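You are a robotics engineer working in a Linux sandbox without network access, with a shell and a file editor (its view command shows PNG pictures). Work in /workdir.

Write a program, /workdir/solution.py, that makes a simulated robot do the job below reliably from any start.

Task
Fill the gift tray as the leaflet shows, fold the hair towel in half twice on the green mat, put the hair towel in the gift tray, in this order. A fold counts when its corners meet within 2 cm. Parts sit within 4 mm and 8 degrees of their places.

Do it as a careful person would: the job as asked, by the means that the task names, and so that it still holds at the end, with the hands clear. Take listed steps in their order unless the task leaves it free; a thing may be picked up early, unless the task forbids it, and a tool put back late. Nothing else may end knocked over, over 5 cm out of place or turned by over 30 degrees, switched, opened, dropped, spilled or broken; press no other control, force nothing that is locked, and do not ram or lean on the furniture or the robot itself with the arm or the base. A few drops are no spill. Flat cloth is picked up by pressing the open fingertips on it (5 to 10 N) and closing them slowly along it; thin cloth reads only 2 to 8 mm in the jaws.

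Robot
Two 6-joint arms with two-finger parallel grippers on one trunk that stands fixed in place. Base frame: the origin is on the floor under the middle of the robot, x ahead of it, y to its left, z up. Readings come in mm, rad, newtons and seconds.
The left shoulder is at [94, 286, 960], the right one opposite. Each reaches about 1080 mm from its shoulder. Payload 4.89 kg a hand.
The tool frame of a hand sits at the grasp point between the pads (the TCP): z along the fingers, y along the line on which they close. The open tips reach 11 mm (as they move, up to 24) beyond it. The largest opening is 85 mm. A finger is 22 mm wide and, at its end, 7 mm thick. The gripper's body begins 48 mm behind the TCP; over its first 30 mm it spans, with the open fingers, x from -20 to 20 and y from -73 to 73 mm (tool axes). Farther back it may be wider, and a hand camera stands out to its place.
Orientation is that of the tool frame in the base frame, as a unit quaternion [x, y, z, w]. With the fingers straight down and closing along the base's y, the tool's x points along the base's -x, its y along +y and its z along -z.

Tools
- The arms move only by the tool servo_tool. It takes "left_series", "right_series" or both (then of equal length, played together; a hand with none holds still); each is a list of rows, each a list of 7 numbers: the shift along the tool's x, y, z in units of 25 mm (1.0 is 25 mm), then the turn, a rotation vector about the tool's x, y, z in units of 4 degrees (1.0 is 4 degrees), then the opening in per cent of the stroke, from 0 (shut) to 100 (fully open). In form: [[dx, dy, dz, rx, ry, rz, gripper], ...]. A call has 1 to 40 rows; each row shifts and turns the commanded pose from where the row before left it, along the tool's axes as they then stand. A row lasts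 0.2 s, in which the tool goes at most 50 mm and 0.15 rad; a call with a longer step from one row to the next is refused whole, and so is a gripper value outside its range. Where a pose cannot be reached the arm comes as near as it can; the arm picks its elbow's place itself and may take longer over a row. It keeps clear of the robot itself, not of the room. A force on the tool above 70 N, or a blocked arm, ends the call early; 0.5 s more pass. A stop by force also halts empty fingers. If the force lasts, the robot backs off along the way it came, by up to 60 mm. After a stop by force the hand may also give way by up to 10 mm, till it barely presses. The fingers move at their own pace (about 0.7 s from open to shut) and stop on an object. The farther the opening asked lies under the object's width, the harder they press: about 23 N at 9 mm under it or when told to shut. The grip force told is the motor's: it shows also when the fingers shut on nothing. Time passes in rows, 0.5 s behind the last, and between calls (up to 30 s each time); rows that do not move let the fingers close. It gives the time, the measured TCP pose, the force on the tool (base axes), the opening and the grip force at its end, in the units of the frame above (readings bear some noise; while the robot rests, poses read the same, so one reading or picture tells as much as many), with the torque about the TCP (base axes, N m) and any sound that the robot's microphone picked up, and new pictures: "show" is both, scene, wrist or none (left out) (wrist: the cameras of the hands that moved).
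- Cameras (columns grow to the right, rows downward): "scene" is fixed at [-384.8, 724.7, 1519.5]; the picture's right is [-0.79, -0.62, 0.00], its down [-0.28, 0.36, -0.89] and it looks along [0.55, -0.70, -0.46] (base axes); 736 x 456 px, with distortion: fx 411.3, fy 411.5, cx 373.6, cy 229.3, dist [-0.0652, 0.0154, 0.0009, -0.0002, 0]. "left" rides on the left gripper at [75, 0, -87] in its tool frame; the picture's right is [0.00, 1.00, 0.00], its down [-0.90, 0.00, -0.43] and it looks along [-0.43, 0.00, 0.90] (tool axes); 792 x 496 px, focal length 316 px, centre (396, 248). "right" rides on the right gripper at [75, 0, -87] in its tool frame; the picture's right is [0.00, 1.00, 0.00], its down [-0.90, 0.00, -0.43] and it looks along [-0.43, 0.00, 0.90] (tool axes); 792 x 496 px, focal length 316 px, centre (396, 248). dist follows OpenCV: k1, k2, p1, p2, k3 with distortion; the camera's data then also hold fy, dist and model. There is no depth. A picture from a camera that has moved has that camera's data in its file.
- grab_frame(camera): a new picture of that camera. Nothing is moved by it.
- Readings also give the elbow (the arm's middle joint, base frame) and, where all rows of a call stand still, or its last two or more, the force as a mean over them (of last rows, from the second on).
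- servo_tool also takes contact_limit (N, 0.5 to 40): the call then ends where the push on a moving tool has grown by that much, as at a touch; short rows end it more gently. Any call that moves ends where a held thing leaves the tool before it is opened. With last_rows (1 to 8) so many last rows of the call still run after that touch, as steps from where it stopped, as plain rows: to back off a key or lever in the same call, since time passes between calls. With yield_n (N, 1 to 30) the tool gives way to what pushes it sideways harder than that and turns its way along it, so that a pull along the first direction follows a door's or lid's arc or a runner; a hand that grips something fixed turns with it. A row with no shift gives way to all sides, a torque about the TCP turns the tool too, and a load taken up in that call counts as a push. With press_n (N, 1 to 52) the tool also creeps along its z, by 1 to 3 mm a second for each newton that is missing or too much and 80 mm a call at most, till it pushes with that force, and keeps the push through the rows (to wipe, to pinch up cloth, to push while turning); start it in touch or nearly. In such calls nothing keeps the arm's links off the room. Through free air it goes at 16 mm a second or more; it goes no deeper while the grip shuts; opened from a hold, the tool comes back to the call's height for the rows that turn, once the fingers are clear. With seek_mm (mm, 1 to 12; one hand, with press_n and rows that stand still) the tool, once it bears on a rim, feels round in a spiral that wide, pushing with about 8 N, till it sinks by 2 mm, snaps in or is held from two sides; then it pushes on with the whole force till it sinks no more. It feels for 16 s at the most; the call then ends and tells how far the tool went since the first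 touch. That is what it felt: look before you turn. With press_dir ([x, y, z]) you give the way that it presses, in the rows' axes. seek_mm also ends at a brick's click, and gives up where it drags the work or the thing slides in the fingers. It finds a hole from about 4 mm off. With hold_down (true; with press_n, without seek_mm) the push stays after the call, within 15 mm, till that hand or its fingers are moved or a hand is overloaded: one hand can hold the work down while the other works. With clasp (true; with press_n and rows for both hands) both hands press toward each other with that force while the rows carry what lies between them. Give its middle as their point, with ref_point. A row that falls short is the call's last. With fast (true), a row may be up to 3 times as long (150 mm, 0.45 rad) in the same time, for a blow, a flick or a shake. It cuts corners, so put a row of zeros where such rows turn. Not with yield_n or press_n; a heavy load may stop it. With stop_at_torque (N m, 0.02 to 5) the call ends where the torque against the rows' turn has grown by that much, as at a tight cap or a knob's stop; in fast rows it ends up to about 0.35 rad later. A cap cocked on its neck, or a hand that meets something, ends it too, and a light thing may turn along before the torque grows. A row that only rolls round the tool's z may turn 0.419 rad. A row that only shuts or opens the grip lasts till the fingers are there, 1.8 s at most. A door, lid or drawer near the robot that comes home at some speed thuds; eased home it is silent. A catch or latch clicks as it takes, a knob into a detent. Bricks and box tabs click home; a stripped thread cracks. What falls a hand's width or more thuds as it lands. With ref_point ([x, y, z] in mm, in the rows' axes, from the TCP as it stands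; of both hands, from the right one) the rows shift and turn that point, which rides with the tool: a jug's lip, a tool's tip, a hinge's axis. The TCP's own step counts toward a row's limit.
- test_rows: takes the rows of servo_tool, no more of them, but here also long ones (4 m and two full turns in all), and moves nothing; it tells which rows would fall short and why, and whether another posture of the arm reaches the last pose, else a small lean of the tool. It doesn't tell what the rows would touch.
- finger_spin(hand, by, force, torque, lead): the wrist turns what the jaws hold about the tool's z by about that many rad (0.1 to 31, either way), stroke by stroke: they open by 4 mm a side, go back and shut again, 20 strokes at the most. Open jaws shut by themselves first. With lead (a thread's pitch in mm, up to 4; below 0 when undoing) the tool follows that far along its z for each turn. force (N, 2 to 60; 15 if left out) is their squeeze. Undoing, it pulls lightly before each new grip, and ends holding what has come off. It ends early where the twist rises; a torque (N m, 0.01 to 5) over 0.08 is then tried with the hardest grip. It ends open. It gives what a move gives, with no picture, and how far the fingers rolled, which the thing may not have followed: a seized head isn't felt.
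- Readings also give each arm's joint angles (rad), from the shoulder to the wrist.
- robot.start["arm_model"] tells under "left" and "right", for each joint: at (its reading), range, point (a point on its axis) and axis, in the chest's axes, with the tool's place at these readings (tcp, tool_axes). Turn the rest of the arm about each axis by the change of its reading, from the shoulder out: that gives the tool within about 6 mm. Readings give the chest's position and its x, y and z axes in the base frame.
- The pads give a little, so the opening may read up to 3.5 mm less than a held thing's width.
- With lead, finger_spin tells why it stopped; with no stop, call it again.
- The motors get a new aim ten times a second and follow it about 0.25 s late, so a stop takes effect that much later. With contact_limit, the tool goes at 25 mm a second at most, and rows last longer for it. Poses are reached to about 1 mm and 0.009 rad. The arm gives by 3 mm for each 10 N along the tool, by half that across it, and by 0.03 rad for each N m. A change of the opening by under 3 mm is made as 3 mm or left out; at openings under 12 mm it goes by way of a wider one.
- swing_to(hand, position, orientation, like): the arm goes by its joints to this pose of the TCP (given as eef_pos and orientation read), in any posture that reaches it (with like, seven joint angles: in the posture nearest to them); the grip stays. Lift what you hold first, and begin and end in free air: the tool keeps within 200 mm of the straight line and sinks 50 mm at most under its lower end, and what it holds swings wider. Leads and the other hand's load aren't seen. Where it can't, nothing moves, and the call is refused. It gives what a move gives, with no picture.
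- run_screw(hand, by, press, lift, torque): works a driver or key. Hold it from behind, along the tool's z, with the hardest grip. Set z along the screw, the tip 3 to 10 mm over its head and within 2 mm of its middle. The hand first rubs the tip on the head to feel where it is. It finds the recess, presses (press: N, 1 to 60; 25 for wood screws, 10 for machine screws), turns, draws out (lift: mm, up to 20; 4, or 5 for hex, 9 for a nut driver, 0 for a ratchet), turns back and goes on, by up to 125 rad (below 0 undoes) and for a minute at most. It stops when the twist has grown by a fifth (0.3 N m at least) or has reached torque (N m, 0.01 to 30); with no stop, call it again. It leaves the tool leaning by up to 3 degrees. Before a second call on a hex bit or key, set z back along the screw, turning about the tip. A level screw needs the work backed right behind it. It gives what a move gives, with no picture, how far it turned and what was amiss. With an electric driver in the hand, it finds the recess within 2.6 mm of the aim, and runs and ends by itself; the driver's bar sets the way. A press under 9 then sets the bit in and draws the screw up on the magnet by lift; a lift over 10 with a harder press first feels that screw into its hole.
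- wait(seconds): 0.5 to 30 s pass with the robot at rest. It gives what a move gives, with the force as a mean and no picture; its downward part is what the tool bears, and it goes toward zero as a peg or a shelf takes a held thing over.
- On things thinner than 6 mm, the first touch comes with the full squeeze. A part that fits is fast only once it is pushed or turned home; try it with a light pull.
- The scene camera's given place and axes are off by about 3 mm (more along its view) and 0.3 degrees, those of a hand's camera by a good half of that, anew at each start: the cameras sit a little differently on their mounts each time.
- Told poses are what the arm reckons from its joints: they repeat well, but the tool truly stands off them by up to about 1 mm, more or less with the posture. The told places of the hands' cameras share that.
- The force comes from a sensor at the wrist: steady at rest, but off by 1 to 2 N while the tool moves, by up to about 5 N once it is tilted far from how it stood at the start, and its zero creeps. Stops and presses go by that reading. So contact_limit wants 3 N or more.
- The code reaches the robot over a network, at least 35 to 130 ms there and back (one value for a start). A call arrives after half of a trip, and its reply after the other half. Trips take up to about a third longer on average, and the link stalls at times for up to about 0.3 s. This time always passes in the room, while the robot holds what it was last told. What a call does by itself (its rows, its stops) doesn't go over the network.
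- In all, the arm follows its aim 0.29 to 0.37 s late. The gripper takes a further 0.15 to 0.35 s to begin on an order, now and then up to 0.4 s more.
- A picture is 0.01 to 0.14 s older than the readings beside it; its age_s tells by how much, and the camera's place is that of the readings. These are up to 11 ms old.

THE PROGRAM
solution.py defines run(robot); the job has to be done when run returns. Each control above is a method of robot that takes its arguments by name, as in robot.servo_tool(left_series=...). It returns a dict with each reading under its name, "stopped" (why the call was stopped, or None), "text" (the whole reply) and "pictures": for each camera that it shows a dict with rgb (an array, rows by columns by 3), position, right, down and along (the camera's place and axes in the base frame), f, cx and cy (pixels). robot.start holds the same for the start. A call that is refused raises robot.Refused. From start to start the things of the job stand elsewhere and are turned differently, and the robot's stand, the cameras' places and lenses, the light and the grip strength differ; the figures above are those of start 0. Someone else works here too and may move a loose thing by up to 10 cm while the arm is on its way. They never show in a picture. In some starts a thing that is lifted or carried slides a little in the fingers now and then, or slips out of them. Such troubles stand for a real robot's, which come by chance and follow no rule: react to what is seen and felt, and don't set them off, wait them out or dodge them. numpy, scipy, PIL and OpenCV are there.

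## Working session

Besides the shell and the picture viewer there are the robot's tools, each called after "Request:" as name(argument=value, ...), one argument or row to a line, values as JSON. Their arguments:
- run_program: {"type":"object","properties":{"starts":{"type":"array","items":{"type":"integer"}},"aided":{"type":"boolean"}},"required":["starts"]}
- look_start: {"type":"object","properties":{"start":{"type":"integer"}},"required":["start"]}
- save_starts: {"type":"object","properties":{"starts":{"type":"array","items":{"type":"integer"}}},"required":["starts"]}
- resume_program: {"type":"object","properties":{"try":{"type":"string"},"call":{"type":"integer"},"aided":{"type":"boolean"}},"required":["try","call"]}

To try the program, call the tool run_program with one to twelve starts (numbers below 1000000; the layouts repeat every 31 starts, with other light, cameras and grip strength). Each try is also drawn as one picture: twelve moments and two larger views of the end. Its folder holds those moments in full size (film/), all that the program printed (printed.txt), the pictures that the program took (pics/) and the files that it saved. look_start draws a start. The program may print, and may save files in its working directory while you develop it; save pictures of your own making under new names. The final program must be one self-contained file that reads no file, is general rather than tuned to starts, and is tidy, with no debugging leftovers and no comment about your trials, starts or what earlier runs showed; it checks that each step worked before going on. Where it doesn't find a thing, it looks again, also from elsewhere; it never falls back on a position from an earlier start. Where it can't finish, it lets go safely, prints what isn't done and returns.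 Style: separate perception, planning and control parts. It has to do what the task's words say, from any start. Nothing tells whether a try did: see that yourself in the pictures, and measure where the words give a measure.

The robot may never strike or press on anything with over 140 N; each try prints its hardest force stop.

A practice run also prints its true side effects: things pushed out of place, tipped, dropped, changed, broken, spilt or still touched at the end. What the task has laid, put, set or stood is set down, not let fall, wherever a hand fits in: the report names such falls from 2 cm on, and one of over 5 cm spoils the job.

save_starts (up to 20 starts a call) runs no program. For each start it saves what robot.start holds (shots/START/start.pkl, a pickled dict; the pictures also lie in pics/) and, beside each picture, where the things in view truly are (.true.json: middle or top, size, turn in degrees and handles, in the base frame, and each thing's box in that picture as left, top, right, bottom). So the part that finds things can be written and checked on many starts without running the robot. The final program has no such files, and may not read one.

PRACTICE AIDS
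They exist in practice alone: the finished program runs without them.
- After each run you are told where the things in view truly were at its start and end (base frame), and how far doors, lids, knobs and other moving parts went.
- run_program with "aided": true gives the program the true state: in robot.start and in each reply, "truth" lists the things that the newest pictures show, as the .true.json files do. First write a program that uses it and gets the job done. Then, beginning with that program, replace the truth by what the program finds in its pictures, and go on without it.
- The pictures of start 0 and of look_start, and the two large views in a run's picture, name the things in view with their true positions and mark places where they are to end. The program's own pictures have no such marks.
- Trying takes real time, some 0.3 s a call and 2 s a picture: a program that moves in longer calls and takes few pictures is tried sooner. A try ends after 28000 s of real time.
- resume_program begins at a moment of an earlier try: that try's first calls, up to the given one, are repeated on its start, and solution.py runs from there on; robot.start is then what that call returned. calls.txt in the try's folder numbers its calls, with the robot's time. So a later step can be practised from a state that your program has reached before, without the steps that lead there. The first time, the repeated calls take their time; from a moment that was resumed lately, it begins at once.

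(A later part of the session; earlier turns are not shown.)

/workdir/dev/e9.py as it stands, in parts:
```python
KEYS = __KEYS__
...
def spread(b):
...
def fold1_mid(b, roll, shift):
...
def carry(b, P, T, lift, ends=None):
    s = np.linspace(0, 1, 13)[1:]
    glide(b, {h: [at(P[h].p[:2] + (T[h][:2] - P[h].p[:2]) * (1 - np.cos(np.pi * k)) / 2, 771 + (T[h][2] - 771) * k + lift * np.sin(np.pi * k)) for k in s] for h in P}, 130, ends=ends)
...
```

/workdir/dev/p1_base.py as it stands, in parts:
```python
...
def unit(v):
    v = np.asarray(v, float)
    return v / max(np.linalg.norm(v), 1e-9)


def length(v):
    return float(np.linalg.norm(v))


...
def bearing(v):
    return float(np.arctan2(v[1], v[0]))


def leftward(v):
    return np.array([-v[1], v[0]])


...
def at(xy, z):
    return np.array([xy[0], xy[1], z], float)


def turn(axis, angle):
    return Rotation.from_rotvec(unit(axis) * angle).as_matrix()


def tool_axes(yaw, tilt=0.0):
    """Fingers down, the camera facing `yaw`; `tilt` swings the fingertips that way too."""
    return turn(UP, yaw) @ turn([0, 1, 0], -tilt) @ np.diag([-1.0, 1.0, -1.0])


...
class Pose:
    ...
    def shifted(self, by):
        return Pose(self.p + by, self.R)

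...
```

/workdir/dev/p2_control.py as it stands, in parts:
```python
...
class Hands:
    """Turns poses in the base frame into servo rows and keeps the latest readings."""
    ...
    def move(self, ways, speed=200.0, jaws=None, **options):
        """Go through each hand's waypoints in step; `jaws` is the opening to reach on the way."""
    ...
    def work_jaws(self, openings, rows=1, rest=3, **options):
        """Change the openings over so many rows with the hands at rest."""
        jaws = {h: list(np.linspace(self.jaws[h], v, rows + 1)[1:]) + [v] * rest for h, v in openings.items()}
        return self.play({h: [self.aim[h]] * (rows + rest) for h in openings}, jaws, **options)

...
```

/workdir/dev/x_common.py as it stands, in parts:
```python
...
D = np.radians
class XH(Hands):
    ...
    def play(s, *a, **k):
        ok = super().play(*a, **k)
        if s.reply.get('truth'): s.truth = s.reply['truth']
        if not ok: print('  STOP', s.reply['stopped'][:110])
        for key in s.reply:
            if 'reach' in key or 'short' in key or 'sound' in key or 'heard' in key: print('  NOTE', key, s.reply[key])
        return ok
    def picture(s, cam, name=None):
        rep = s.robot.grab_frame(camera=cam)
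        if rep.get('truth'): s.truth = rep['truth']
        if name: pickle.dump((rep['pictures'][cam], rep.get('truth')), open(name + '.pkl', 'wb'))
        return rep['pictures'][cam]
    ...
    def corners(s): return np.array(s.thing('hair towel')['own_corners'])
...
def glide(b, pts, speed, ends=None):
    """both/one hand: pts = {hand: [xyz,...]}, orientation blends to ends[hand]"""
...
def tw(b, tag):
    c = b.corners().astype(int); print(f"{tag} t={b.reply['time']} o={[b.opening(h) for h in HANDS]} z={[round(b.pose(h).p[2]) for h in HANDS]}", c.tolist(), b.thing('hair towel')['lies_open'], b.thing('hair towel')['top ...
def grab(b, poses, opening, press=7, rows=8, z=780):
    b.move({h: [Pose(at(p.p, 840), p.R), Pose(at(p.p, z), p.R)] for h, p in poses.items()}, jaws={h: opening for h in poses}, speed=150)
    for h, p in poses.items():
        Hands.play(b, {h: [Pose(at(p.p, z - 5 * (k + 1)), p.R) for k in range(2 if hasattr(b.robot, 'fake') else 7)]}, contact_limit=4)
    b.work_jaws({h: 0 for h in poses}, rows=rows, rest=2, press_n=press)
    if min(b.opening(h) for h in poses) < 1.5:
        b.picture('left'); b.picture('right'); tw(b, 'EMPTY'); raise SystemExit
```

```bash
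cd /workdir; cat dev/p1_base.py dev/p2_control.py
```

```text
import itertools
from dataclasses import dataclass

import cv2
import numpy as np
from scipy import ndimage, optimize
from scipy.spatial.transform import Rotation

HANDS = ("left", "right")
UP = np.array([0.0, 0.0, 1.0])


# ---------------------------------------------------------------- geometry

def unit(v):
    v = np.asarray(v, float)
    return v / max(np.linalg.norm(v), 1e-9)


def length(v):
    return float(np.linalg.norm(v))


def heading(angle):
    return np.array([np.cos(angle), np.sin(angle)])


def bearing(v):
    return float(np.arctan2(v[1], v[0]))


def leftward(v):
    return np.array([-v[1], v[0]])


def wrap(angle, period=2 * np.pi):
    return (angle + period / 2) % period - period / 2


def at(xy, z):
    return np.array([xy[0], xy[1], z], float)


def turn(axis, angle):
    return Rotation.from_rotvec(unit(axis) * angle).as_matrix()


def tool_axes(yaw, tilt=0.0):
    """Fingers down, the camera facing `yaw`; `tilt` swings the fingertips that way too."""
    return turn(UP, yaw) @ turn([0, 1, 0], -tilt) @ np.diag([-1.0, 1.0, -1.0])


@dataclass
class Pose:
    p: np.ndarray
    R: np.ndarray

    def shifted(self, by):
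        return Pose(self.p + by, self.R)

    def toward(self, other, share):
        spin = Rotation.from_matrix(self.R.T @ other.R).as_rotvec()
        return Pose(self.p + share * (other.p - self.p),
                    self.R @ Rotation.from_rotvec(share * spin).as_matrix())

    def angle_to(self, other):
        return float(Rotation.from_matrix(self.R.T @ other.R).magnitude())


def other_hand(hand):
    return HANDS[1 - HANDS.index(hand)]


class Arm:
    """Closed-form kinematics of one arm in its elbow-up posture."""

    def __init__(self, model, chest):
        pts = np.array(model["point"], float) + chest
        axis = np.array(model["axis"], float)
        self.base = pts[0]
        self.limits = np.array(model["range"], float)[[0, 1, 3, 4, 5, 6]]
        self.mirror = -axis[0][2]
        side = axis[1]

        def in_plane(a, b):
            return length((b - a) - ((b - a) @ side) * side)

        self.upper = in_plane(pts[1], pts[3])
        self.fore = in_plane(pts[3], pts[4])
        self.shoulder_offset = (pts[1] - pts[0]) @ side
        self.wrist_offset = (pts[5] - pts[0]) @ side
        self.wrist = (pts[6] - pts[5]) @ axis[5] * self.mirror
        self.hand = (np.array(model["tcp"]) + chest - pts[5]) @ np.array(model["tool_axes"])[2]

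    def solve(self, pose):
        """Joint angles and link points for a pose, or None where it is out of reach."""
        z = pose.R[:, 2]
        centre = pose.p - self.hand * z
        radius = length((centre - self.base)[:2])
        if radius < 1.5 * abs(self.wrist_offset):
            return None
        azimuth = bearing(centre - self.base) - np.arcsin(self.wrist_offset / radius)
        ahead = at(heading(azimuth), 0.0)
        side = np.cross(UP, ahead)
        if abs(z @ side) > 0.95:
            return None
        neck = unit(np.cross(z, side))
        wrist = centre - self.wrist * neck - self.wrist_offset * side
        r, h = (wrist - self.base) @ ahead, wrist[2] - self.base[2]
        bend = (r * r + h * h - self.upper ** 2 - self.fore ** 2) / (2 * self.upper * self.fore)
        if abs(bend) > 1:
            return None
        bend = np.arccos(bend)
        lift = np.arctan2(r, h) - np.arctan2(self.fore * np.sin(bend), self.upper + self.fore * np.cos(bend))
        pitch = np.arctan2(neck[2], neck @ ahead)
        roll = np.arctan2(pose.R[:, 1] @ neck, -pose.R[:, 0] @ neck)
        joints = np.array([-self.mirror * azimuth, lift, bend, lift + bend + pitch,
                           np.arccos(-self.mirror * z @ side), -self.mirror * roll])
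        elbow = self.base + self.upper * (np.sin(lift) * ahead + np.cos(lift) * UP)
        return joints, dict(side=side, elbow=elbow, wrist=wrist, neck=neck, centre=centre)


# ----------------------------------------------------------------- control

ROW_TIME = 0.2
STROKE = 85.0
GIVE = 0.3          # mm that the arm yields along the tool for each newton


class Hands:
    """Turns poses in the base frame into servo rows and keeps the latest readings."""

    def __init__(self, robot):
        self.robot = robot
        self.reply = robot.start
        self.aim = {h: self.pose(h) for h in HANDS}
        self.jaws = {h: min(self.opening(h), STROKE) for h in HANDS}

    def pose(self, hand):
        return Pose(np.array(self.reply[hand + "_eef_pos"], float),
                    Rotation.from_quat(self.reply[hand + "_orientation"]).as_matrix())

    def opening(self, hand):
        return float(self.reply[hand + "_opening"])

    def force(self, hand):
        return np.array(self.reply[hand + "_wrist_force"], float)

    def rows(self, hand, poses, openings):
        rows, now = [], self.aim[hand]
        for pose, opening in zip(poses, openings):
            shift = now.R.T @ (pose.p - now.p) / 25.0
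            spin = Rotation.from_matrix(now.R.T @ pose.R).as_rotvec(degrees=True) / 4.0
            rows.append([float(v) for v in (*shift, *spin, np.clip(opening / STROKE * 100, 0, 100))])
            now = pose
        return rows

    def play(self, tracks, jaws=None, **options):
        """Run one pose a row for each hand; `jaws` gives each hand's opening, row by row."""
        count = len(next(iter(tracks.values())))
        jaws = {h: (jaws or {}).get(h, [self.jaws[h]] * count) for h in tracks}
        for first in range(0, count, 40):
            part = slice(first, first + 40)
            series = {h + "_series": self.rows(h, tracks[h][part], jaws[h][part]) for h in tracks}
            self.reply = self.robot.servo_tool(**series, **options)
            for hand in tracks:
                aim, now = tracks[hand][part][-1], self.pose(hand)
                if "press_n" in options:
                    aim = now.shifted(GIVE * options["press_n"] * np.array(now.R[:, 2]))
                elif self.reply["stopped"] or length(aim.p - now.p) > 2 or aim.angle_to(now) > 0.015:
                    aim = now
                self.aim[hand], self.jaws[hand] = aim, jaws[hand][part][-1]
            if self.reply["stopped"]:
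                return False
        return True

    def move(self, ways, speed=200.0, jaws=None, **options):
        """Go through each hand's waypoints in step; `jaws` is the opening to reach on the way."""
        tracks = {h: [] for h in ways}
        legs = max(len(way) for way in ways.values())
        stops = {h: [self.aim[h]] + list(way) + [way[-1]] * (legs - len(way)) for h, way in ways.items()}
        for leg in range(legs):
            ends = [s[leg:leg + 2] for s in stops.values()]
            count = max(max(length(b.p - a.p) / (speed * ROW_TIME), a.angle_to(b) / 0.14) for a, b in ends)
            count = max(1, int(np.ceil(count - 1e-6)))
            for track, (a, b) in zip(tracks.values(), ends):
                track += [a.toward(b, (k + 1) / count) for k in range(count)]
        jaws = {h: [v] * len(tracks[h]) for h, v in (jaws or {}).items()}
        return self.play(tracks, jaws, **options)

    def work_jaws(self, openings, rows=1, rest=3, **options):
        """Change the openings over so many rows with the hands at rest."""
        jaws = {h: list(np.linspace(self.jaws[h], v, rows + 1)[1:]) + [v] * rest for h, v in openings.items()}
        return self.play({h: [self.aim[h]] * (rows + rest) for h in openings}, jaws, **options)

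    def picture(self, camera):
        return self.robot.grab_frame(camera=camera)["pictures"][camera]
```

```bash
cd /workdir; cat dev/x_common.py dev/e9.py; cat dev/mk.sh dev/mkv.sh dev/last.sh dev/pics.sh dev/mont.py dev/geo.py
```

```text
import pickle, time
D = np.radians
class XH(Hands):
    def __init__(s, robot):
        super().__init__(robot); s.truth = robot.start.get('truth')
        s.arms = {h: Arm(robot.start['arm_model'][h], np.array(robot.start['chest position'])) for h in HANDS} if 'arm_model' in robot.start else None
    def play(s, *a, **k):
        ok = super().play(*a, **k)
        if s.reply.get('truth'): s.truth = s.reply['truth']
        if not ok: print('  STOP', s.reply['stopped'][:110])
        for key in s.reply:
            if 'reach' in key or 'short' in key or 'sound' in key or 'heard' in key: print('  NOTE', key, s.reply[key])
        return ok
    def picture(s, cam, name=None):
        rep = s.robot.grab_frame(camera=cam)
        if rep.get('truth'): s.truth = rep['truth']
        if name: pickle.dump((rep['pictures'][cam], rep.get('truth')), open(name + '.pkl', 'wb'))
        return rep['pictures'][cam]
    def thing(s, name):
        for t in s.truth:
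            if t['name'] == name: return t
    def corners(s): return np.array(s.thing('hair towel')['own_corners'])
    def st(s, tag):
        t = s.thing('hair towel')
        print(f"{tag} t={s.reply['time']}", *[f"{h[0]}:{np.round(s.pose(h).p).astype(int).tolist()} F{s.force(h).tolist()} o={s.opening(h)}" for h in HANDS])
        if t: print('     tw', np.array(t['own_corners']).astype(int).tolist(), t['lies_open'], t['top_z'])
    def pinch(s, poses, opening=40, press=7, rows=8, touch=True):
        s.move({h: [Pose(at(p.p, 850), p.R), Pose(at(p.p, 785), p.R)] for h, p in poses.items()}, jaws={h: opening for h in poses})
        for h, p in poses.items():
            s.move({h: [Pose(at(p.p, 750), p.R)]}, speed=25, contact_limit=4)
        s.st('touch')
        s.work_jaws({h: 0 for h in poses}, rows=rows, press_n=press)
def ease(n):
    return [(1 - np.cos(np.pi * (k + 1) / n)) / 2 for k in range(n)]
def smooth_path(points, speed, ramp=4):
    """rows along a polyline with eased start and end"""
    pts = np.array(points, float); s = np.r_[0, np.cumsum(np.linalg.norm(np.diff(pts, axis=0), axis=1))]
    n = max(2, int(np.ceil(s[-1] / (speed * ROW_TIME))))
    v = np.convolve(np.ones(n), np.hanning(ramp + 2)[1:-1]); u = np.cumsum(v) / v.sum() * s[-1]
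    return np.stack([np.interp(u, s, pts[:, k]) for k in range(pts.shape[1])], 1)
def glide(b, pts, speed, ends=None):
    """both/one hand: pts = {hand: [xyz,...]}, orientation blends to ends[hand]"""
    hs = list(pts)
    P = np.hstack([np.vstack([b.aim[h].p] + [np.array(p, float) for p in pts[h]]) for h in hs])
    Q = smooth_path(P, speed * np.sqrt(len(hs)))
    tr = {}
    for k, h in enumerate(hs):
        R1 = (ends or {}).get(h, b.aim[h].R)
        tr[h] = [Pose(q[3*k:3*k+3], b.aim[h].toward(Pose(q[:3], R1), e).R) for q, e in zip(Q, ease(len(Q)))]
    return b.play(tr)
def report(b, tag):
    c = b.corners(); d = lambda i, j: np.round(c[i] - c[j]).astype(int).tolist()
    print(tag, '0-3', d(0, 3), '1-2', d(1, 2), '0-1', d(0, 1), '3-2', d(3, 2))
RADII = np.array([42, 42, 42, 42, 42, 38, 25, 25, 12.])
def segs(A, P):
    s = A.solve(P)
    if s is None: return None
    j, l = s; p, R = P.p, P.R; z = R[:, 2]; inn = l['side'] * np.sign(A.wrist_offset); w2 = l['centre'] - 100 * l['neck']
    S = [(l['elbow'], l['wrist']), (l['wrist'] - 35 * inn, l['wrist'] + 60 * inn), (l['wrist'], w2), (w2 - 35 * l['neck'], l['centre']), (l['centre'] - 35 * z, l['centre'] + 100 * z),
         (p - 140 * z, p - 70 * z), (p - 50 * z + 30 * R[:, 1], p - 50 * z - 30 * R[:, 1]), (p + R @ [30, 0, -100], p + R @ [75, 0, -95]), (p - 40 * z, p + 10 * z)]
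    t = np.linspace(0, 1, 10)[:, None]
    return np.array([a + t * (b - a) for a, b in S])
_play = XH.play
def checked_play(s, tracks, *a, **k):
    n = len(next(iter(tracks.values())))
    for i in range(n):
        S = [segs(s.arms[h], tracks[h][i] if h in tracks else s.aim[h]) for h in HANDS]
        for h, x in zip(HANDS, S):
            if x is None: raise RuntimeError(f'{h} out of reach row {i} {tracks[h][i].p}')
        g = (np.linalg.norm(S[0][:, None, :, None] - S[1][None, :, None, :], axis=-1).min((2, 3)) - RADII[:, None] - RADII[None]).min()
        if g < 3: raise RuntimeError(f'gap {g} row {i}')
    return _play(s, tracks, *a, **k)
XH.play = checked_play
def tw(b, tag):
    c = b.corners().astype(int); print(f"{tag} t={b.reply['time']} o={[b.opening(h) for h in HANDS]} z={[round(b.pose(h).p[2]) for h in HANDS]}", c.tolist(), b.thing('hair towel')['lies_open'], b.thing('hair towel')['top_z'])
def grab(b, poses, opening, press=7, rows=8, z=780):
    b.move({h: [Pose(at(p.p, 840), p.R), Pose(at(p.p, z), p.R)] for h, p in poses.items()}, jaws={h: opening for h in poses}, speed=150)
    for h, p in poses.items():
        Hands.play(b, {h: [Pose(at(p.p, z - 5 * (k + 1)), p.R) for k in range(2 if hasattr(b.robot, 'fake') else 7)]}, contact_limit=4)
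    b.work_jaws({h: 0 for h in poses}, rows=rows, rest=2, press_n=press)
    if min(b.opening(h) for h in poses) < 1.5:
        b.picture('left'); b.picture('right'); tw(b, 'EMPTY'); raise SystemExit
KEYS = __KEYS__
def look(b, x=760, y=-155, z=1020, name=None):
    b.move({h: [b.aim[h].shifted([0, 0, max(0, 860 - b.aim[h].p[2])]) if b.aim[h].p[2] < 860 else b.aim[h]] for h in HANDS})
    b.move({'left': [Pose(np.array([640, 230, 950.]), tool_axes(0, 0))], 'right': [Pose(np.array([x, y, z]), tool_axes(0, D(-15)))]}, speed=240)
    b.picture('right', name)
def spread(b):
    c = b.corners()
    L = Pose(at(c[2][:2] + [-14, -4], 770), tool_axes(D(-30), D(22))); R = Pose(at(c[1][:2] + [-12, 12], 770), tool_axes(D(10), D(5)))
    b.move({'left': [Pose(at(L.p + [-30, 60, 0], 900), L.R)], 'right': [Pose(at(R.p, 900), R.R)]}, speed=240)
    grab(b, {'left': L, 'right': R}, 36)
    def go(pts, speed, **k): glide(b, {'left': [(x, -155 + w, z) for x, z, w in pts], 'right': [(x, -155 - w, z) for x, z, w in pts]}, speed, **k)
    b.move({'left': [Pose(at(L.p, 850), L.R)], 'right': [Pose(at(R.p, 850), R.R)]})
    go([(740, 1070, 150), (560, 1030, 190)], 150, ends={'left': tool_axes(D(-45), D(20)), 'right': tool_axes(D(45), D(20))})
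    go([(640, 1003, 190), (700, 965, 190), (885, 790, 190), (905, 775, 190)], 130)
    b.work_jaws({h: 30 for h in HANDS}, rows=1, rest=1)
    look(b, name='flat'); tw(b, 'flat')
FLAT = np.array([[656, -368, 747], [929, -358, 751], [921, 45, 753], [649, 49, 745.]])
def fold1_mid(b, roll, shift):
    c = FLAT if hasattr(b.robot, 'fake') else b.corners()
    mL, mR = (c[2] + c[3])[:2] / 2, (c[0] + c[1])[:2] / 2; v = unit(mL - mR); u = -leftward(v); a = bearing(u)
    P = {'left': Pose(at(mL - 14 * v + shift * u, 770), tool_axes(a - np.pi / 2, D(8))), 'right': Pose(at(mR + 14 * v + shift * u, 770), tool_axes(a + np.pi / 2, D(8)))}
    b.move({h: [Pose(at(P[h].p, 880), P[h].R)] for h in HANDS}, speed=240)
    grab(b, P, 36)
    def go(pts, r): glide(b, {h: [at(P[h].p[:2] + s * u, z) for s, z in pts] for h in HANDS}, 120, ends={h: turn(at(v, 0), -D(r)) @ P[h].R for h in HANDS})
    go([(0, 860), (70, 912)], roll / 2)
    go([(20, 885), (-20, 850), (-85, 785), (-105, 772 - roll / 9)], roll)
    b.picture('right'); tw(b, 'laid1')
    b.work_jaws({h: 16 for h in HANDS}, rows=1, rest=1)
    b.move({h: [b.aim[h].shifted(at(-35 * u, 12)), b.aim[h].shifted(at(-45 * u, 80))] for h in HANDS}, speed=100)
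    look(b, name='fold1'); tw(b, 'FOLD1')
def carry(b, P, T, lift, ends=None):
    s = np.linspace(0, 1, 13)[1:]
    glide(b, {h: [at(P[h].p[:2] + (T[h][:2] - P[h].p[:2]) * (1 - np.cos(np.pi * k)) / 2, 771 + (T[h][2] - 771) * k + lift * np.sin(np.pi * k)) for k in s] for h in P}, 130, ends=ends)
def fold1_edge(b, g, short):
    c = FLAT if hasattr(b.robot, 'fake') else b.corners()
    v = unit((c[3] - c[0])[:2]); u = -leftward(v); a = bearing(u); w = 34
    P = {'left': Pose(at(c[3][:2] - 14 * v + (g - w / 2) * u, 770), tool_axes(a - np.pi / 2, D(15))), 'right': Pose(at(c[0][:2] + 14 * v + (g - w / 2) * u, 770), tool_axes(a + np.pi / 2, D(15)))}
    b.move({h: [Pose(at(P[h].p, 880), P[h].R)] for h in HANDS}, speed=240)
    grab(b, P, w); b.picture('right'); tw(b, 'pinch1')
    W = (c[1] + c[2] - c[0] - c[3])[:2] @ u / 2
    carry(b, P, {h: at(P[h].p[:2] + (W - (g - w / 2) - short) * u, 779) for h in HANDS}, 95)
    b.picture('right'); tw(b, 'laid1')
    b.work_jaws({h: 30 for h in HANDS}, rows=1, rest=1)
    look(b, name='fold1'); tw(b, 'FOLD1')
def fold2_edge(b, g, inset, short, side):
    c = (FLAT[[0, 0, 3, 3]] + [80, 0, 0]) if hasattr(b.robot, 'fake') else b.corners()
    A, B = (c[2] + c[3])[:2] / 2, (c[0] + c[1])[:2] / 2; v = unit(B - A); u = leftward(v); w = 40
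    P = {'right': Pose(at(A + (g - w / 2) * v + side * inset * u, 770), tool_axes(bearing(u), D(15)))}
    b.move({'left': [Pose(np.array([600, 350, 950.]), tool_axes(0, 0))], 'right': [Pose(at(P['right'].p, 880), P['right'].R)]}, speed=240)
    grab(b, P, w, z=785); b.picture('right'); tw(b, 'pinch2')
    carry(b, P, {'right': at(B - short * v + side * inset * u, 790)}, 150)
    b.picture('right'); tw(b, 'laid2')
    b.work_jaws({'right': 36}, rows=1, rest=1)
    look(b, z=930, y=-240, name='fold2'); tw(b, 'FOLD2')
def run(robot):
    b = XH(robot); k = int(np.argmin([length(np.array(robot.start['left_eef_pos']) - q) for q in KEYS])); print('variant', k)
    spread(b)
    if k == 0: fold1_mid(b, 45, 2); fold2_edge(b, 24, 45, 12, -1)
    if k == 1: fold1_mid(b, 55, 2); fold2_edge(b, 32, 65, 15, -1)
    if k == 2: fold1_edge(b, 18, 10); fold2_edge(b, 24, 25, 12, -1)
    if k == 3: fold1_edge(b, 26, 14); fold2_edge(b, 18, 45, 8, -1)
cd /workdir; cat dev/p1_base.py dev/p2_control.py dev/x_common.py "$@" > solution.py; python3 -m py_compile solution.py; date
# build experiment with variant keys (starts 0,31,62,...)
cd /workdir; bash dev/mk.sh "$@"; python3 - <<'P'
import pickle,os
K=[pickle.load(open(f'shots/{31*k}/start.pkl','rb'))['left_eef_pos'] for k in range(12) if os.path.exists(f'shots/{31*k}')]
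s=open('solution.py').read().replace('__KEYS__',repr(K)); open('solution.py','w').write(s)
P
ls -d /workdir/runs/* | sort -t/ -k4 -n | tail -${1:-1}
# usage: pics.sh cols scale [rundir]
cd /workdir; date; d=${3:-$(bash dev/last.sh)}; python3 dev/mont.py view/a.png $1 $2 $(ls $d/pics/*.png | grep -v 000_)
import sys,cv2,numpy as np
def mont(files,out,cols,scale=1.0,labels=None):
    ims=[cv2.imread(f) if isinstance(f,str) else f for f in files]
    h=max(i.shape[0] for i in ims);w=max(i.shape[1] for i in ims)
    w2,h2=int(w*scale),int(h*scale)
    rows=(len(ims)+cols-1)//cols
    M=np.zeros((rows*h2,cols*w2,3),np.uint8)
    for k,i in enumerate(ims):
        j=cv2.resize(i,None,fx=scale,fy=scale,interpolation=cv2.INTER_AREA if scale<1 else cv2.INTER_CUBIC)[:h2,:w2]
        j=j.copy()
        if labels: cv2.putText(j,str(labels[k]),(4,16),0,0.55,(0,0,0),3);cv2.putText(j,str(labels[k]),(4,16),0,0.55,(255,255,255),1)
        r,c=divmod(k,cols);M[r*h2:r*h2+j.shape[0],c*w2:c*w2+j.shape[1]]=j
    cv2.imwrite(out,M)
if __name__=='__main__':
    out,cols,scale=sys.argv[1],int(sys.argv[2]),float(sys.argv[3])
    fs=sys.argv[4:]
    mont(fs,out,cols,scale,[f.replace('/pics/','/').replace('.png','')[-28:] for f in fs])
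import numpy as np, cv2
def proj(pic, P):
    P=np.asarray(P,float); d=P-np.array(pic['position']); z=d@np.array(pic['along'])
    x=d@np.array(pic['right'])/z; y=d@np.array(pic['down'])/z
    if 'dist' in pic:
        k1,k2,p1,p2,k3=pic['dist']; r=x*x+y*y; s=1+k1*r+k2*r*r+k3*r**3
        x,y=x*s+2*p1*x*y+p2*(r+2*x*x), y*s+p1*(r+2*y*y)+2*p2*x*y
    return np.stack([pic['f']*x+pic['cx'], pic.get('fy',pic['f'])*y+pic['cy']],-1)
def ortho(pic, c, yaw, z, w, h, res=1.0):
    """picture's up = heading yaw"""
    a=np.radians(yaw); f=np.array([np.cos(a),np.sin(a)]); l=np.array([-f[1],f[0]])
    u,v=np.meshgrid((np.arange(int(w/res))-w/res/2)*res,(np.arange(int(h/res))-h/res/2)*res)
    P=np.dstack([c[0]-u*l[0]-v*f[0], c[1]-u*l[1]-v*f[1], np.full(u.shape,z)])
    q=proj(pic,P).astype(np.float32)
    im=cv2.remap(np.ascontiguousarray(pic['rgb'][...,::-1]),q[...,0],q[...,1],cv2.INTER_CUBIC)
    def to(p): d=np.array(p[:2])-np.array(c[:2]); return (int(round(-d@l/res+w/res/2)),int(round(-d@f/res+h/res/2)))
    return im,to
```

View /workdir/view/a.png

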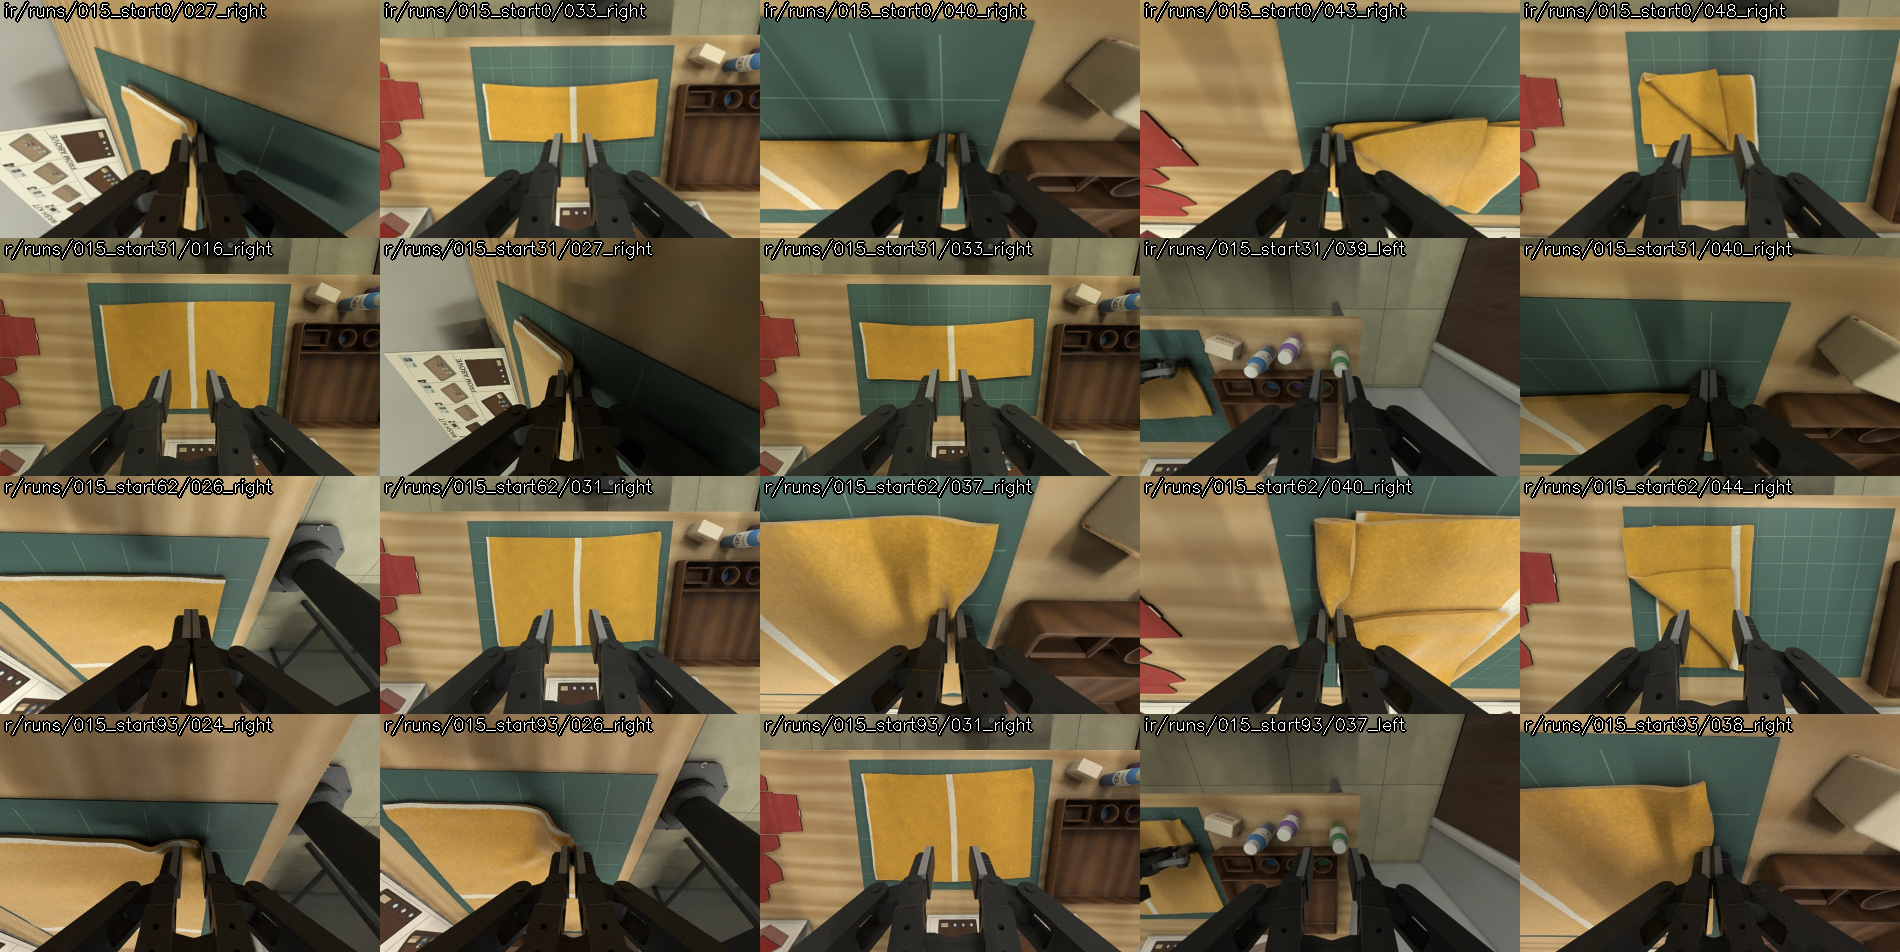

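```bash
cd /workdir
python3 - <<'P'
import json,glob
f=sorted(glob.glob('shots/0/pics/*.true.json')); print(f)
for t in json.load(open([x for x in f if 'scene' in x][0])): print(t)
P
cat dev/fake.py; cat runs/015_start0/printed.txt; cat runs/015_start0/calls.txt | cut -c1-100 | tail -22
```

```text
['shots/0/pics/000_left.true.json', 'shots/0/pics/000_right.true.json', 'shots/0/pics/000_scene.true.json']
time_s
things
"""dry run without physics: python3 dev/fake.py START"""
import sys, pickle, json, runpy, numpy as np
from scipy.spatial.transform import Rotation as Rot
class Fake:
    class Refused(Exception): pass
    def __init__(s, i):
        s.start = pickle.load(open(f'shots/{i}/start.pkl', 'rb'))
        s.start['truth'] = json.load(open(f'shots/{i}/pics/000_right.true.json'))['things']; s.st = dict(s.start); s.fake = True
    def servo_tool(s, **k):
        s.st = dict(s.st)
        for h in ('left', 'right'):
            if h + '_series' not in k: continue
            p = np.array(s.st[h + '_eef_pos'], float); R = Rot.from_quat(s.st[h + '_orientation'])
            rows = k[h + '_series']; assert len(rows) <= 40
            for r in rows:
                assert np.linalg.norm(r[:3]) <= 2.001 and np.linalg.norm(r[3:6]) * 4 <= 8.6, r
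                p = p + R.apply(np.array(r[:3]) * 25); R = R * Rot.from_rotvec(np.array(r[3:6]) * 4, degrees=True)
            s.st[h + '_eef_pos'] = p; s.st[h + '_orientation'] = R.as_quat(); s.st[h + '_opening'] = max(4, rows[-1][6] * .85)
        s.st['time'] = round(s.st['time'] + len(rows) * .2 + .9, 1)
        return s.st
    def grab_frame(s, camera): return s.st
    def wait(s, seconds): return s.st
if __name__ == '__main__':
    run = runpy.run_path('solution.py')['run']
    for i in sys.argv[1:]: run(Fake(int(i)))
variant 0
flat t=37.2 o=[30.0, 30.4] z=[950, 1020] [[654, -367, 747], [930, -357, 745], [924, 46, 746], [651, 49, 745]] 1.0 750.0
laid1 t=62.6 o=[6.0, 4.4] z=[766, 768] [[827, -365, 745], [831, -364, 752], [823, 49, 752], [819, 52, 746]] 0.51 761.0
FOLD1 t=70.5 o=[15.9, 16.4] z=[951, 1020] [[827, -365, 745], [832, -363, 751], [823, 50, 752], [819, 52, 746]] 0.51 755.0
pinch2 t=83.8 o=[15.9, 8.0] z=[951, 769] [[827, -358, 745], [831, -357, 751], [825, 53, 752], [821, 55, 746]] 0.51 755.0
laid2 t=89.6 o=[15.9, 3.2] z=[951, 790] [[832, -355, 745], [837, -353, 752], [808, -370, 757], [673, -239, 761]] 0.27 780.0
FOLD2 t=95.0 o=[15.9, 36.0] z=[950, 930] [[832, -355, 745], [837, -353, 752], [808, -369, 758], [674, -235, 762]] 0.28 779.0
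15 44.9 s servo_tool
16 46.0 s servo_tool
17 55.3 s servo_tool
18 59.1 s servo_tool
19 62.6 s servo_tool
20 62.6 s grab_frame
21 64.2 s servo_tool
22 66.1 s servo_tool
23 67.0 s servo_tool
24 70.5 s servo_tool
25 70.5 s grab_frame
26 73.3 s servo_tool
27 74.8 s servo_tool
28 75.9 s servo_tool
29 83.8 s servo_tool
30 83.9 s grab_frame
31 89.6 s servo_tool
32 89.7 s grab_frame
33 91.4 s servo_tool
34 92.6 s servo_tool
35 95.0 s servo_tool
36 95.1 s grab_frame
```

```bash
cd /workdir; python3 - <<'P'
import json,glob
for t in json.load(open('shots/0/pics/000_scene.true.json'))['things']: print(t)
P
ls runs/015_start0 runs/015_start0/pics; cat runs/015_start0/pics/*right.json | head -30
```

```text
{'name': 'mini shampoo', 'centre': [654.0, 365.0, 782.0], 'size': [32.0, 32.0, 84.0], 'yaw': 115.0, 'tilt': 0, 'foot_top_z': [740.0, 824.0], 'box': [158, 297, 175, 326]}
{'name': 'mini conditioner', 'centre': [629.0, 277.0, 782.0], 'size': [32.0, 32.0, 84.0], 'yaw': 74.0, 'tilt': 0, 'foot_top_z': [740.0, 824.0], 'box': [190, 286, 207, 314]}
{'name': 'mini shower gel', 'centre': [655.0, 218.0, 782.0], 'size': [32.0, 32.0, 84.0], 'yaw': -85.0, 'tilt': 0, 'foot_top_z': [740.0, 824.0], 'box': [204, 275, 218, 302]}
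{'name': 'wrapped soap', 'centre': [635.0, 143.0, 760.0], 'size': [28.0, 50.0, 40.0], 'yaw': 158.0, 'tilt': 0, 'foot_top_z': [740.0, 780.0], 'box': [227, 276, 245, 294]}
{'name': 'hair towel', 'centre': [795.0, -185.0, 762.0], 'corners': [[744.0, -259.0, 760.0], [919.0, -281.0, 749.0], [865.0, -75.0, 745.0], [650.0, -82.0, 756.0]], 'top_z': 810.0, 'own_corners': [[793.0, -189.0, 746.0], [919.0, -281.0, 749.0], [865.0, -75.0, 745.0], [678.0, -76.0, 745.0]], 'lies_open': 0.38, 'box': [249, 218, 285, 259]}
{'name': 'green mat', 'top': [775.0, -155.0, 742.0], 'size': [480.0, 336.0], 'yaw': -90.0}
{'name': 'gift tray', 'top': [864.0, 235.0, 745.0], 'size': [190.0, 258.0], 'yaw': 180.0}
{'name': 'gift tray', 'centre': [830.0, 235.0, 757.0], 'size': [268.0, 268.0, 35.0], 'yaw': 180.0, 'tilt': 0, 'foot_top_z': [740.0, 775.0], 'box': [120, 246, 236, 316]}
runs/015_start0:
calls.txt
film
film.png
flat.pkl
fold1.pkl
fold2.pkl
pics
printed.txt
solution.py

runs/015_start0/pics:
000_left.json
000_left.png
000_right.json
000_right.png
000_scene.json
000_scene.png
016_right.json
016_right.png
027_right.json
027_right.png
033_right.json
033_right.png
040_right.json
040_right.png
043_right.json
043_right.png
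048_right.json
048_right.png
{"position": [468.2, -137.4, 1137.4], "right": [-0.0023, 1.0, 0.0013], "down": [0.9022, 0.0016, 0.4313], "along": [0.4313, 0.0021, -0.9022], "f": 315.8, "cx": 396.0, "cy": 248.0, "age_s": 0.018}{"position": [710.3, -156.1, 1122.4], "right": [-0.0034, 1.0, 0.0033], "down": [0.9828, 0.0027, 0.185], "along": [0.185, 0.0039, -0.9828], "f": 315.8, "cx": 396.0, "cy": 248.0, "age_s": 0.024}{"position": [637.3, -437.5, 820.9], "right": [-0.7076, -0.0113, -0.7065], "down": [-0.4019, 0.8289, 0.3893], "along": [0.5812, 0.5594, -0.591], "f": 315.8, "cx": 396.0, "cy": 248.0, "age_s": 0.024}{"position": [711.2, -153.5, 1122.9], "right": [0.0054, 1.0, -0.0013], "down": [0.9833, -0.005, 0.1819], "along": [0.1819, -0.0023, -0.9833], "f": 315.8, "cx": 396.0, "cy": 248.0, "age_s": 0.023}{"position": [593.0, 43.7, 833.1], "right": [-0.0166, 0.9999, 0.0054], "down": [0.757, 0.009, 0.6534], "along": [0.6531, 0.0149, -0.757], "f": 315.8, "cx": 396.0, "cy": 248.0, "age_s": 0.017}{"position": [594.9, -358.4, 854.2], "right": [-0.0164, 0.9999, -0.0042], "down": [0.7578, 0.0153, 0.6523], "along": [0.6523, 0.0075, -0.7579], "f": 315.8, "cx": 396.0, "cy": 248.0, "age_s": 0.044}{"position": [710.6, -238.6, 1032.3], "right": [0.0006, 1.0, -0.0076], "down": [0.9835, 0.0008, 0.1809], "along": [0.1809, -0.0075, -0.9835], "f": 315.8, "cx": 396.0, "cy": 248.0, "age_s": 0.048}
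```

View /workdir/start0/pics/000_left.png

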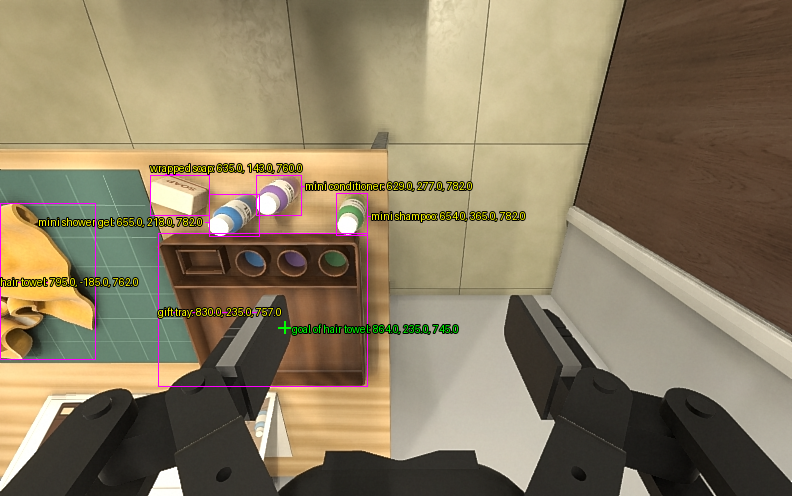

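```bash
cd /workdir; python3 - <<'P'
s=open('dev/e9.py').read()
s=s[:s.index('def carry(')]
s+='''
def spread_of(b):
    c = b.corners(); return [round(max(length((p - q)[:n]) for p in c for q in c)) for n in (2, 3)]
def fold2_mid(b, opening, roll, shift, press=7):
    c = np.array([[827, -365, 745], [831, -364, 752], [823, 49, 752], [819, 52, 746.]]) if hasattr(b.robot, 'fake') else b.corners()
    A, B = (c[2] + c[3])[:2] / 2, (c[0] + c[1])[:2] / 2; v = unit(A - B); u = -leftward(v)
    m = (A + B) / 2 - 63 * u - shift * v
    P = Pose(at(m, 770), tool_axes(bearing(u)))
    b.move({'right': [Pose(np.array([640, -520, 950.]), tool_axes(0, 0))], 'left': [b.aim['left'], Pose(at(m, 900), P.R)]}, speed=240)
    grab(b, {'left': P}, opening, press=press, z=786); tw(b, 'pinch2')
    def go(pts, r): glide(b, {'left': [at(m + s * v, z) for s, z in pts]}, 130, ends={'left': turn(at(u, 0), -D(r)) @ P.R})
    go([(0, 900), (-130, 985)], roll / 2); b.picture('right')
    go([(-70, 955), (-20, 905), (75, 795), (100, 770)], roll)
    b.picture('left'); tw(b, 'laid2')
    b.work_jaws({'left': 32}, rows=2, rest=1)
    b.move({'left': [b.aim['left'].shifted(at(40 * v, 16)), b.aim['left'].shifted(at(50 * v, 90))]}, speed=100)
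    b.move({'left': [Pose(at(m, 940), tool_axes(0, D(-15)))]}, speed=240); b.picture('left', 'fold2'); tw(b, 'FOLD2'); print('   spread', spread_of(b))
    return m, u, v
def to_bay(b, m, u, v, across, off, opening=85, press=7):
    c = b.corners()[:, :2].mean(0) if not hasattr(b.robot, 'fake') else m + 63 * u - 104 * v
    mid = c - 65 * u + (102 - off) * v
    P = Pose(at(mid, 780), tool_axes(bearing(-v) if across else bearing(u)))
    b.move({'left': [Pose(at(mid, 880), P.R)]}, speed=240)
    grab(b, {'left': P}, opening, press=press, rows=12, z=800); b.picture('left'); tw(b, 'pinch3')
    bay = np.array([864, 235.]) - off * v
    glide(b, {'left': [at(mid, 900), at(bay, 900)]}, 150); b.picture('scene'); b.picture('left'); tw(b, 'carried')
    glide(b, {'left': [at(bay, 785)]}, 100)
    b.work_jaws({'left': opening}, rows=6, rest=1)
    b.move({'left': [Pose(at(bay, 880), P.R), Pose(at(bay + [-30, 0], 940), tool_axes(0, D(-15)))]}); b.picture('left'); tw(b, 'BAY'); print('   spread', spread_of(b))
def spine_to_bay(b, m, u, v, roll, opening, depth):
    c = b.corners()[:, :2].mean(0) if not hasattr(b.robot, 'fake') else m + 63 * u - 104 * v
    e = c - 65 * u + 200 * v
    R = turn(at(u, 0), -D(roll)) @ tool_axes(bearing(u))
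    z = 743 + (opening / 2 + 7) * np.sin(D(roll)) + (24 - opening / 8) * np.cos(D(roll))
    b.move({'left': [Pose(at(e + 50 * v, 880), R), Pose(at(e + 20 * v, z + 4), R)]}, jaws={'left': opening})
    Hands.play(b, {'left': [Pose(at(e + 20 * v, z + 4 - 3 * k), R) for k in range(1, 5)]}, contact_limit=3); tw(b, 'down')
    b.move({'left': [b.aim['left'].shifted(at(-(20 + depth) * v, 1))]}, speed=60)
    p0 = b.aim['left']; ops = np.linspace(opening, 0, 9)[1:]
    b.play({'left': [p0.shifted([0, 0, -(opening - max(o, 12)) / 2 * np.sin(D(roll)) * 0.8]) for o in ops] + [p0.shifted([0, 0, -(opening - 12) / 2 * np.sin(D(roll)) * 0.8])] * 3}, {'left': list(ops) + [0] * 3})
    b.picture('left'); tw(b, 'pinch3')
    q = b.aim['left'].p[:2]; bay = np.array([864, 235.]) - 100 * v
    def go(pts, r): glide(b, {'left': pts}, 130, ends={'left': turn(at(u, 0), -D(r)) @ tool_axes(bearing(u))})
    go([at(q - 60 * v, 900), at(q - 120 * v, 1010), at(bay - 10 * v, 1010), at(bay - 10 * v, 985)], 15); b.picture('scene'); tw(b, 'carried')
    go([at(bay + 35 * v, 955), at(bay + 80 * v, 905), at(bay + 175 * v, 805), at(bay + 192 * v, 785)], 45); tw(b, 'laid3')
    b.work_jaws({'left': 32}, rows=2, rest=1)
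    b.move({'left': [b.aim['left'].shifted(at(25 * v, 25)), b.aim['left'].shifted(at(40 * v, 90)), Pose(np.array([834, 235, 940.]), tool_axes(0, D(-15)))]}, speed=100); b.picture('left'); tw(b, 'BAY'); print('   spread', spread_of(b))
def run(robot):
    b = XH(robot); k = int(np.argmin([length(np.array(robot.start['left_eef_pos']) - q) for q in KEYS])); print('variant', k)
    spread(b); fold1_mid(b, 50, 2)
    if k == 0: to_bay(b, *fold2_mid(b, 55, 55, 3), True, 0)
    if k == 1: to_bay(b, *fold2_mid(b, 55, 45, 5), False, 0)
    if k == 2: spine_to_bay(b, *fold2_mid(b, 65, 55, 3), 50, 45, 15)
    if k == 3: to_bay(b, *fold2_mid(b, 48, 55, 3), True, 30, press=10)
    if k == 4: spine_to_bay(b, *fold2_mid(b, 55, 55, 0), 40, 55, 15)
    if k == 5: to_bay(b, *fold2_mid(b, 55, 60, 5), True, 0, opening=70, press=5)
'''
open('dev/e10.py','w').write(s)
P
bash dev/mkv.sh dev/e10.py; python3 dev/fake.py 0 31 62 93 124 155 2>&1 | grep -v "^[a-zA-Z0-9]* t=" | tail -30
```

```text
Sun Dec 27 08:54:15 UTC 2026
variant 0
Traceback (most recent call last):
  File "/workdir/dev/fake.py", line 25, in <module>
    for i in sys.argv[1:]: run(Fake(int(i)))
                           ~~~^^^^^^^^^^^^^^
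  File "solution.py", line 361, in run
    if k == 0: to_bay(b, *fold2_mid(b, 55, 55, 3), True, 0)
                          ~~~~~~~~~^^^^^^^^^^^^^^
  File "solution.py", line 320, in fold2_mid
    b.move({'right': [Pose(np.array([640, -520, 950.]), tool_axes(0, 0))], 'left': [b.aim['left'], Pose(at(m, 900), P.R)]}, speed=240)
    ~~~~~~^^^^^^^^^^^^^^^^^^^^^^^^^^^^^^^^^^^^^^^^^^^^^^^^^^^^^^^^^^^^^^^^^^^^^^^^^^^^^^^^^^^^^^^^^^^^^^^^^^^^^^^^^^^^^^^^^^^^^^^^^^^^
  File "solution.py", line 189, in move
    return self.play(tracks, jaws, **options)
           ~~~~~~~~~^^^^^^^^^^^^^^^^^^^^^^^^^
  File "solution.py", line 268, in checked_play
    if x is None: raise RuntimeError(f'{h} out of reach row {i} {tracks[h][i].p}')
                  ^^^^^^^^^^^^^^^^^^^^^^^^^^^^^^^^^^^^^^^^^^^^^^^^^^^^^^^^^^^^^^^^
RuntimeError: left out of reach row 17 [ 762.06952294 -161.21367499  900.        ]
```

```bash
cd /workdir; python3 - <<'P'
s=open('dev/e10.py').read()
s=s.replace("go([(0, 860), (70, 912)], roll / 2)","go([(0, 860), (20, 912)], roll / 2)").replace("go([(20, 885), (-20, 850), (-85, 785), (-105, 772 - roll / 9)], roll)","go([(-30, 885), (-70, 850), (-135, 785), (-155, 772 - roll / 9)], roll)")
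a=s.index('def fold2_mid'); e=s.index('def to_bay')
s=s[:a]+'''def fold2_mid(b, opening, roll, shift, way=-1, press=7):
    c = np.array([[777, -365, 745], [781, -364, 752], [773, 49, 752], [769, 52, 746.]]) if hasattr(b.robot, 'fake') else b.corners()
    A, B = (c[2] + c[3])[:2] / 2, (c[0] + c[1])[:2] / 2; v = unit(A - B); u = -leftward(v); w = way * v
    m = (A + B) / 2 - 63 * u - shift * w
    P = Pose(at(m, 770), tool_axes(bearing(u)))
    b.move({'left': [Pose(np.array([640, 480, 1000.]), tool_axes(0, 0))], 'right': [b.aim['right'], Pose(at(m, 900), P.R)]}, speed=240)
    grab(b, {'right': P}, opening, press=press, z=786); tw(b, 'pinch2')
    o = m + 100 * v + 10 * u
    def go(pts, r): glide(b, {'right': [at(o + s * w, z) for s, z in pts]}, 130, ends={'right': turn(at(leftward(w), 0), D(r)) @ P.R})
    glide(b, {'right': [at(m, 900)]}, 130)
    go([(-130, 985)], roll / 2); b.picture('scene')
    go([(-70, 955), (-20, 905), (75, 795), (100, 770)], roll)
    b.picture('right'); tw(b, 'laid2')
    b.work_jaws({'right': 32}, rows=2, rest=1)
    b.move({'right': [b.aim['right'].shifted(at(40 * w, 16)), b.aim['right'].shifted(at(50 * w, 90))]}, speed=100)
    b.move({'right': [Pose(at(o, 940), tool_axes(0, D(-15)))]}, speed=240); b.picture('right', 'fold2'); tw(b, 'FOLD2'); print('   spread', spread_of(b))
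    b.move({'right': [Pose(np.array([640, -480, 1000.]), tool_axes(0, 0))]}, speed=240)
    return o, u, v, w
'''+s[e:]
s=s.replace("def to_bay(b, m, u, v, across","def to_bay(b, m, u, v, w, across").replace("def spine_to_bay(b, m, u, v, roll","def spine_to_bay(b, m, u, v, w, roll").replace("m + 63 * u - 104 * v","m + 63 * u - 104 * w").replace("mid = c - 65 * u + (102 - off) * v","mid = c - 65 * u + (102 - off) * w").replace("bay = np.array([864, 235.]) - off * v","bay = np.array([864, 235.]) - off * w")
s=s.replace("fold2_mid(b, 65, 55, 3)","fold2_mid(b, 65, 55, 3, 1)").replace("fold2_mid(b, 55, 55, 0)","fold2_mid(b, 55, 55, 0, 1)")
open('dev/e10.py','w').write(s)
P
bash dev/mkv.sh dev/e10.py; for k in 0 31 62 93 124 155; do python3 dev/fake.py $k 2>&1 | grep -v "^[a-zA-Z0-9]* t=" | tail -1; done
```

```text
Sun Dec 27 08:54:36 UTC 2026
   spread [316, 316]
   spread [316, 316]
RuntimeError: right out of reach row 13 [718.42604668  27.88803279 781.05593082]
   spread [316, 316]
RuntimeError: right out of reach row 12 [718.65453588  16.03515512 796.05485437]
   spread [316, 316]
```

```bash
cd /workdir; sed -i 's/o = m + 100 \* v + 10 \* u/o = m + (100 if way < 0 else -20) * v + 10 * u/' dev/e10.py; bash dev/mkv.sh dev/e10.py; for k in 0 31 62 93 124 155; do python3 dev/fake.py $k 2>&1 | grep -v "^[a-zA-Z0-9]* t=" | tail -1; done
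```

```text
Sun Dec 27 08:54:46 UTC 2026
   spread [316, 316]
   spread [316, 316]
   spread [316, 316]
   spread [316, 316]
   spread [316, 316]
   spread [316, 316]
```

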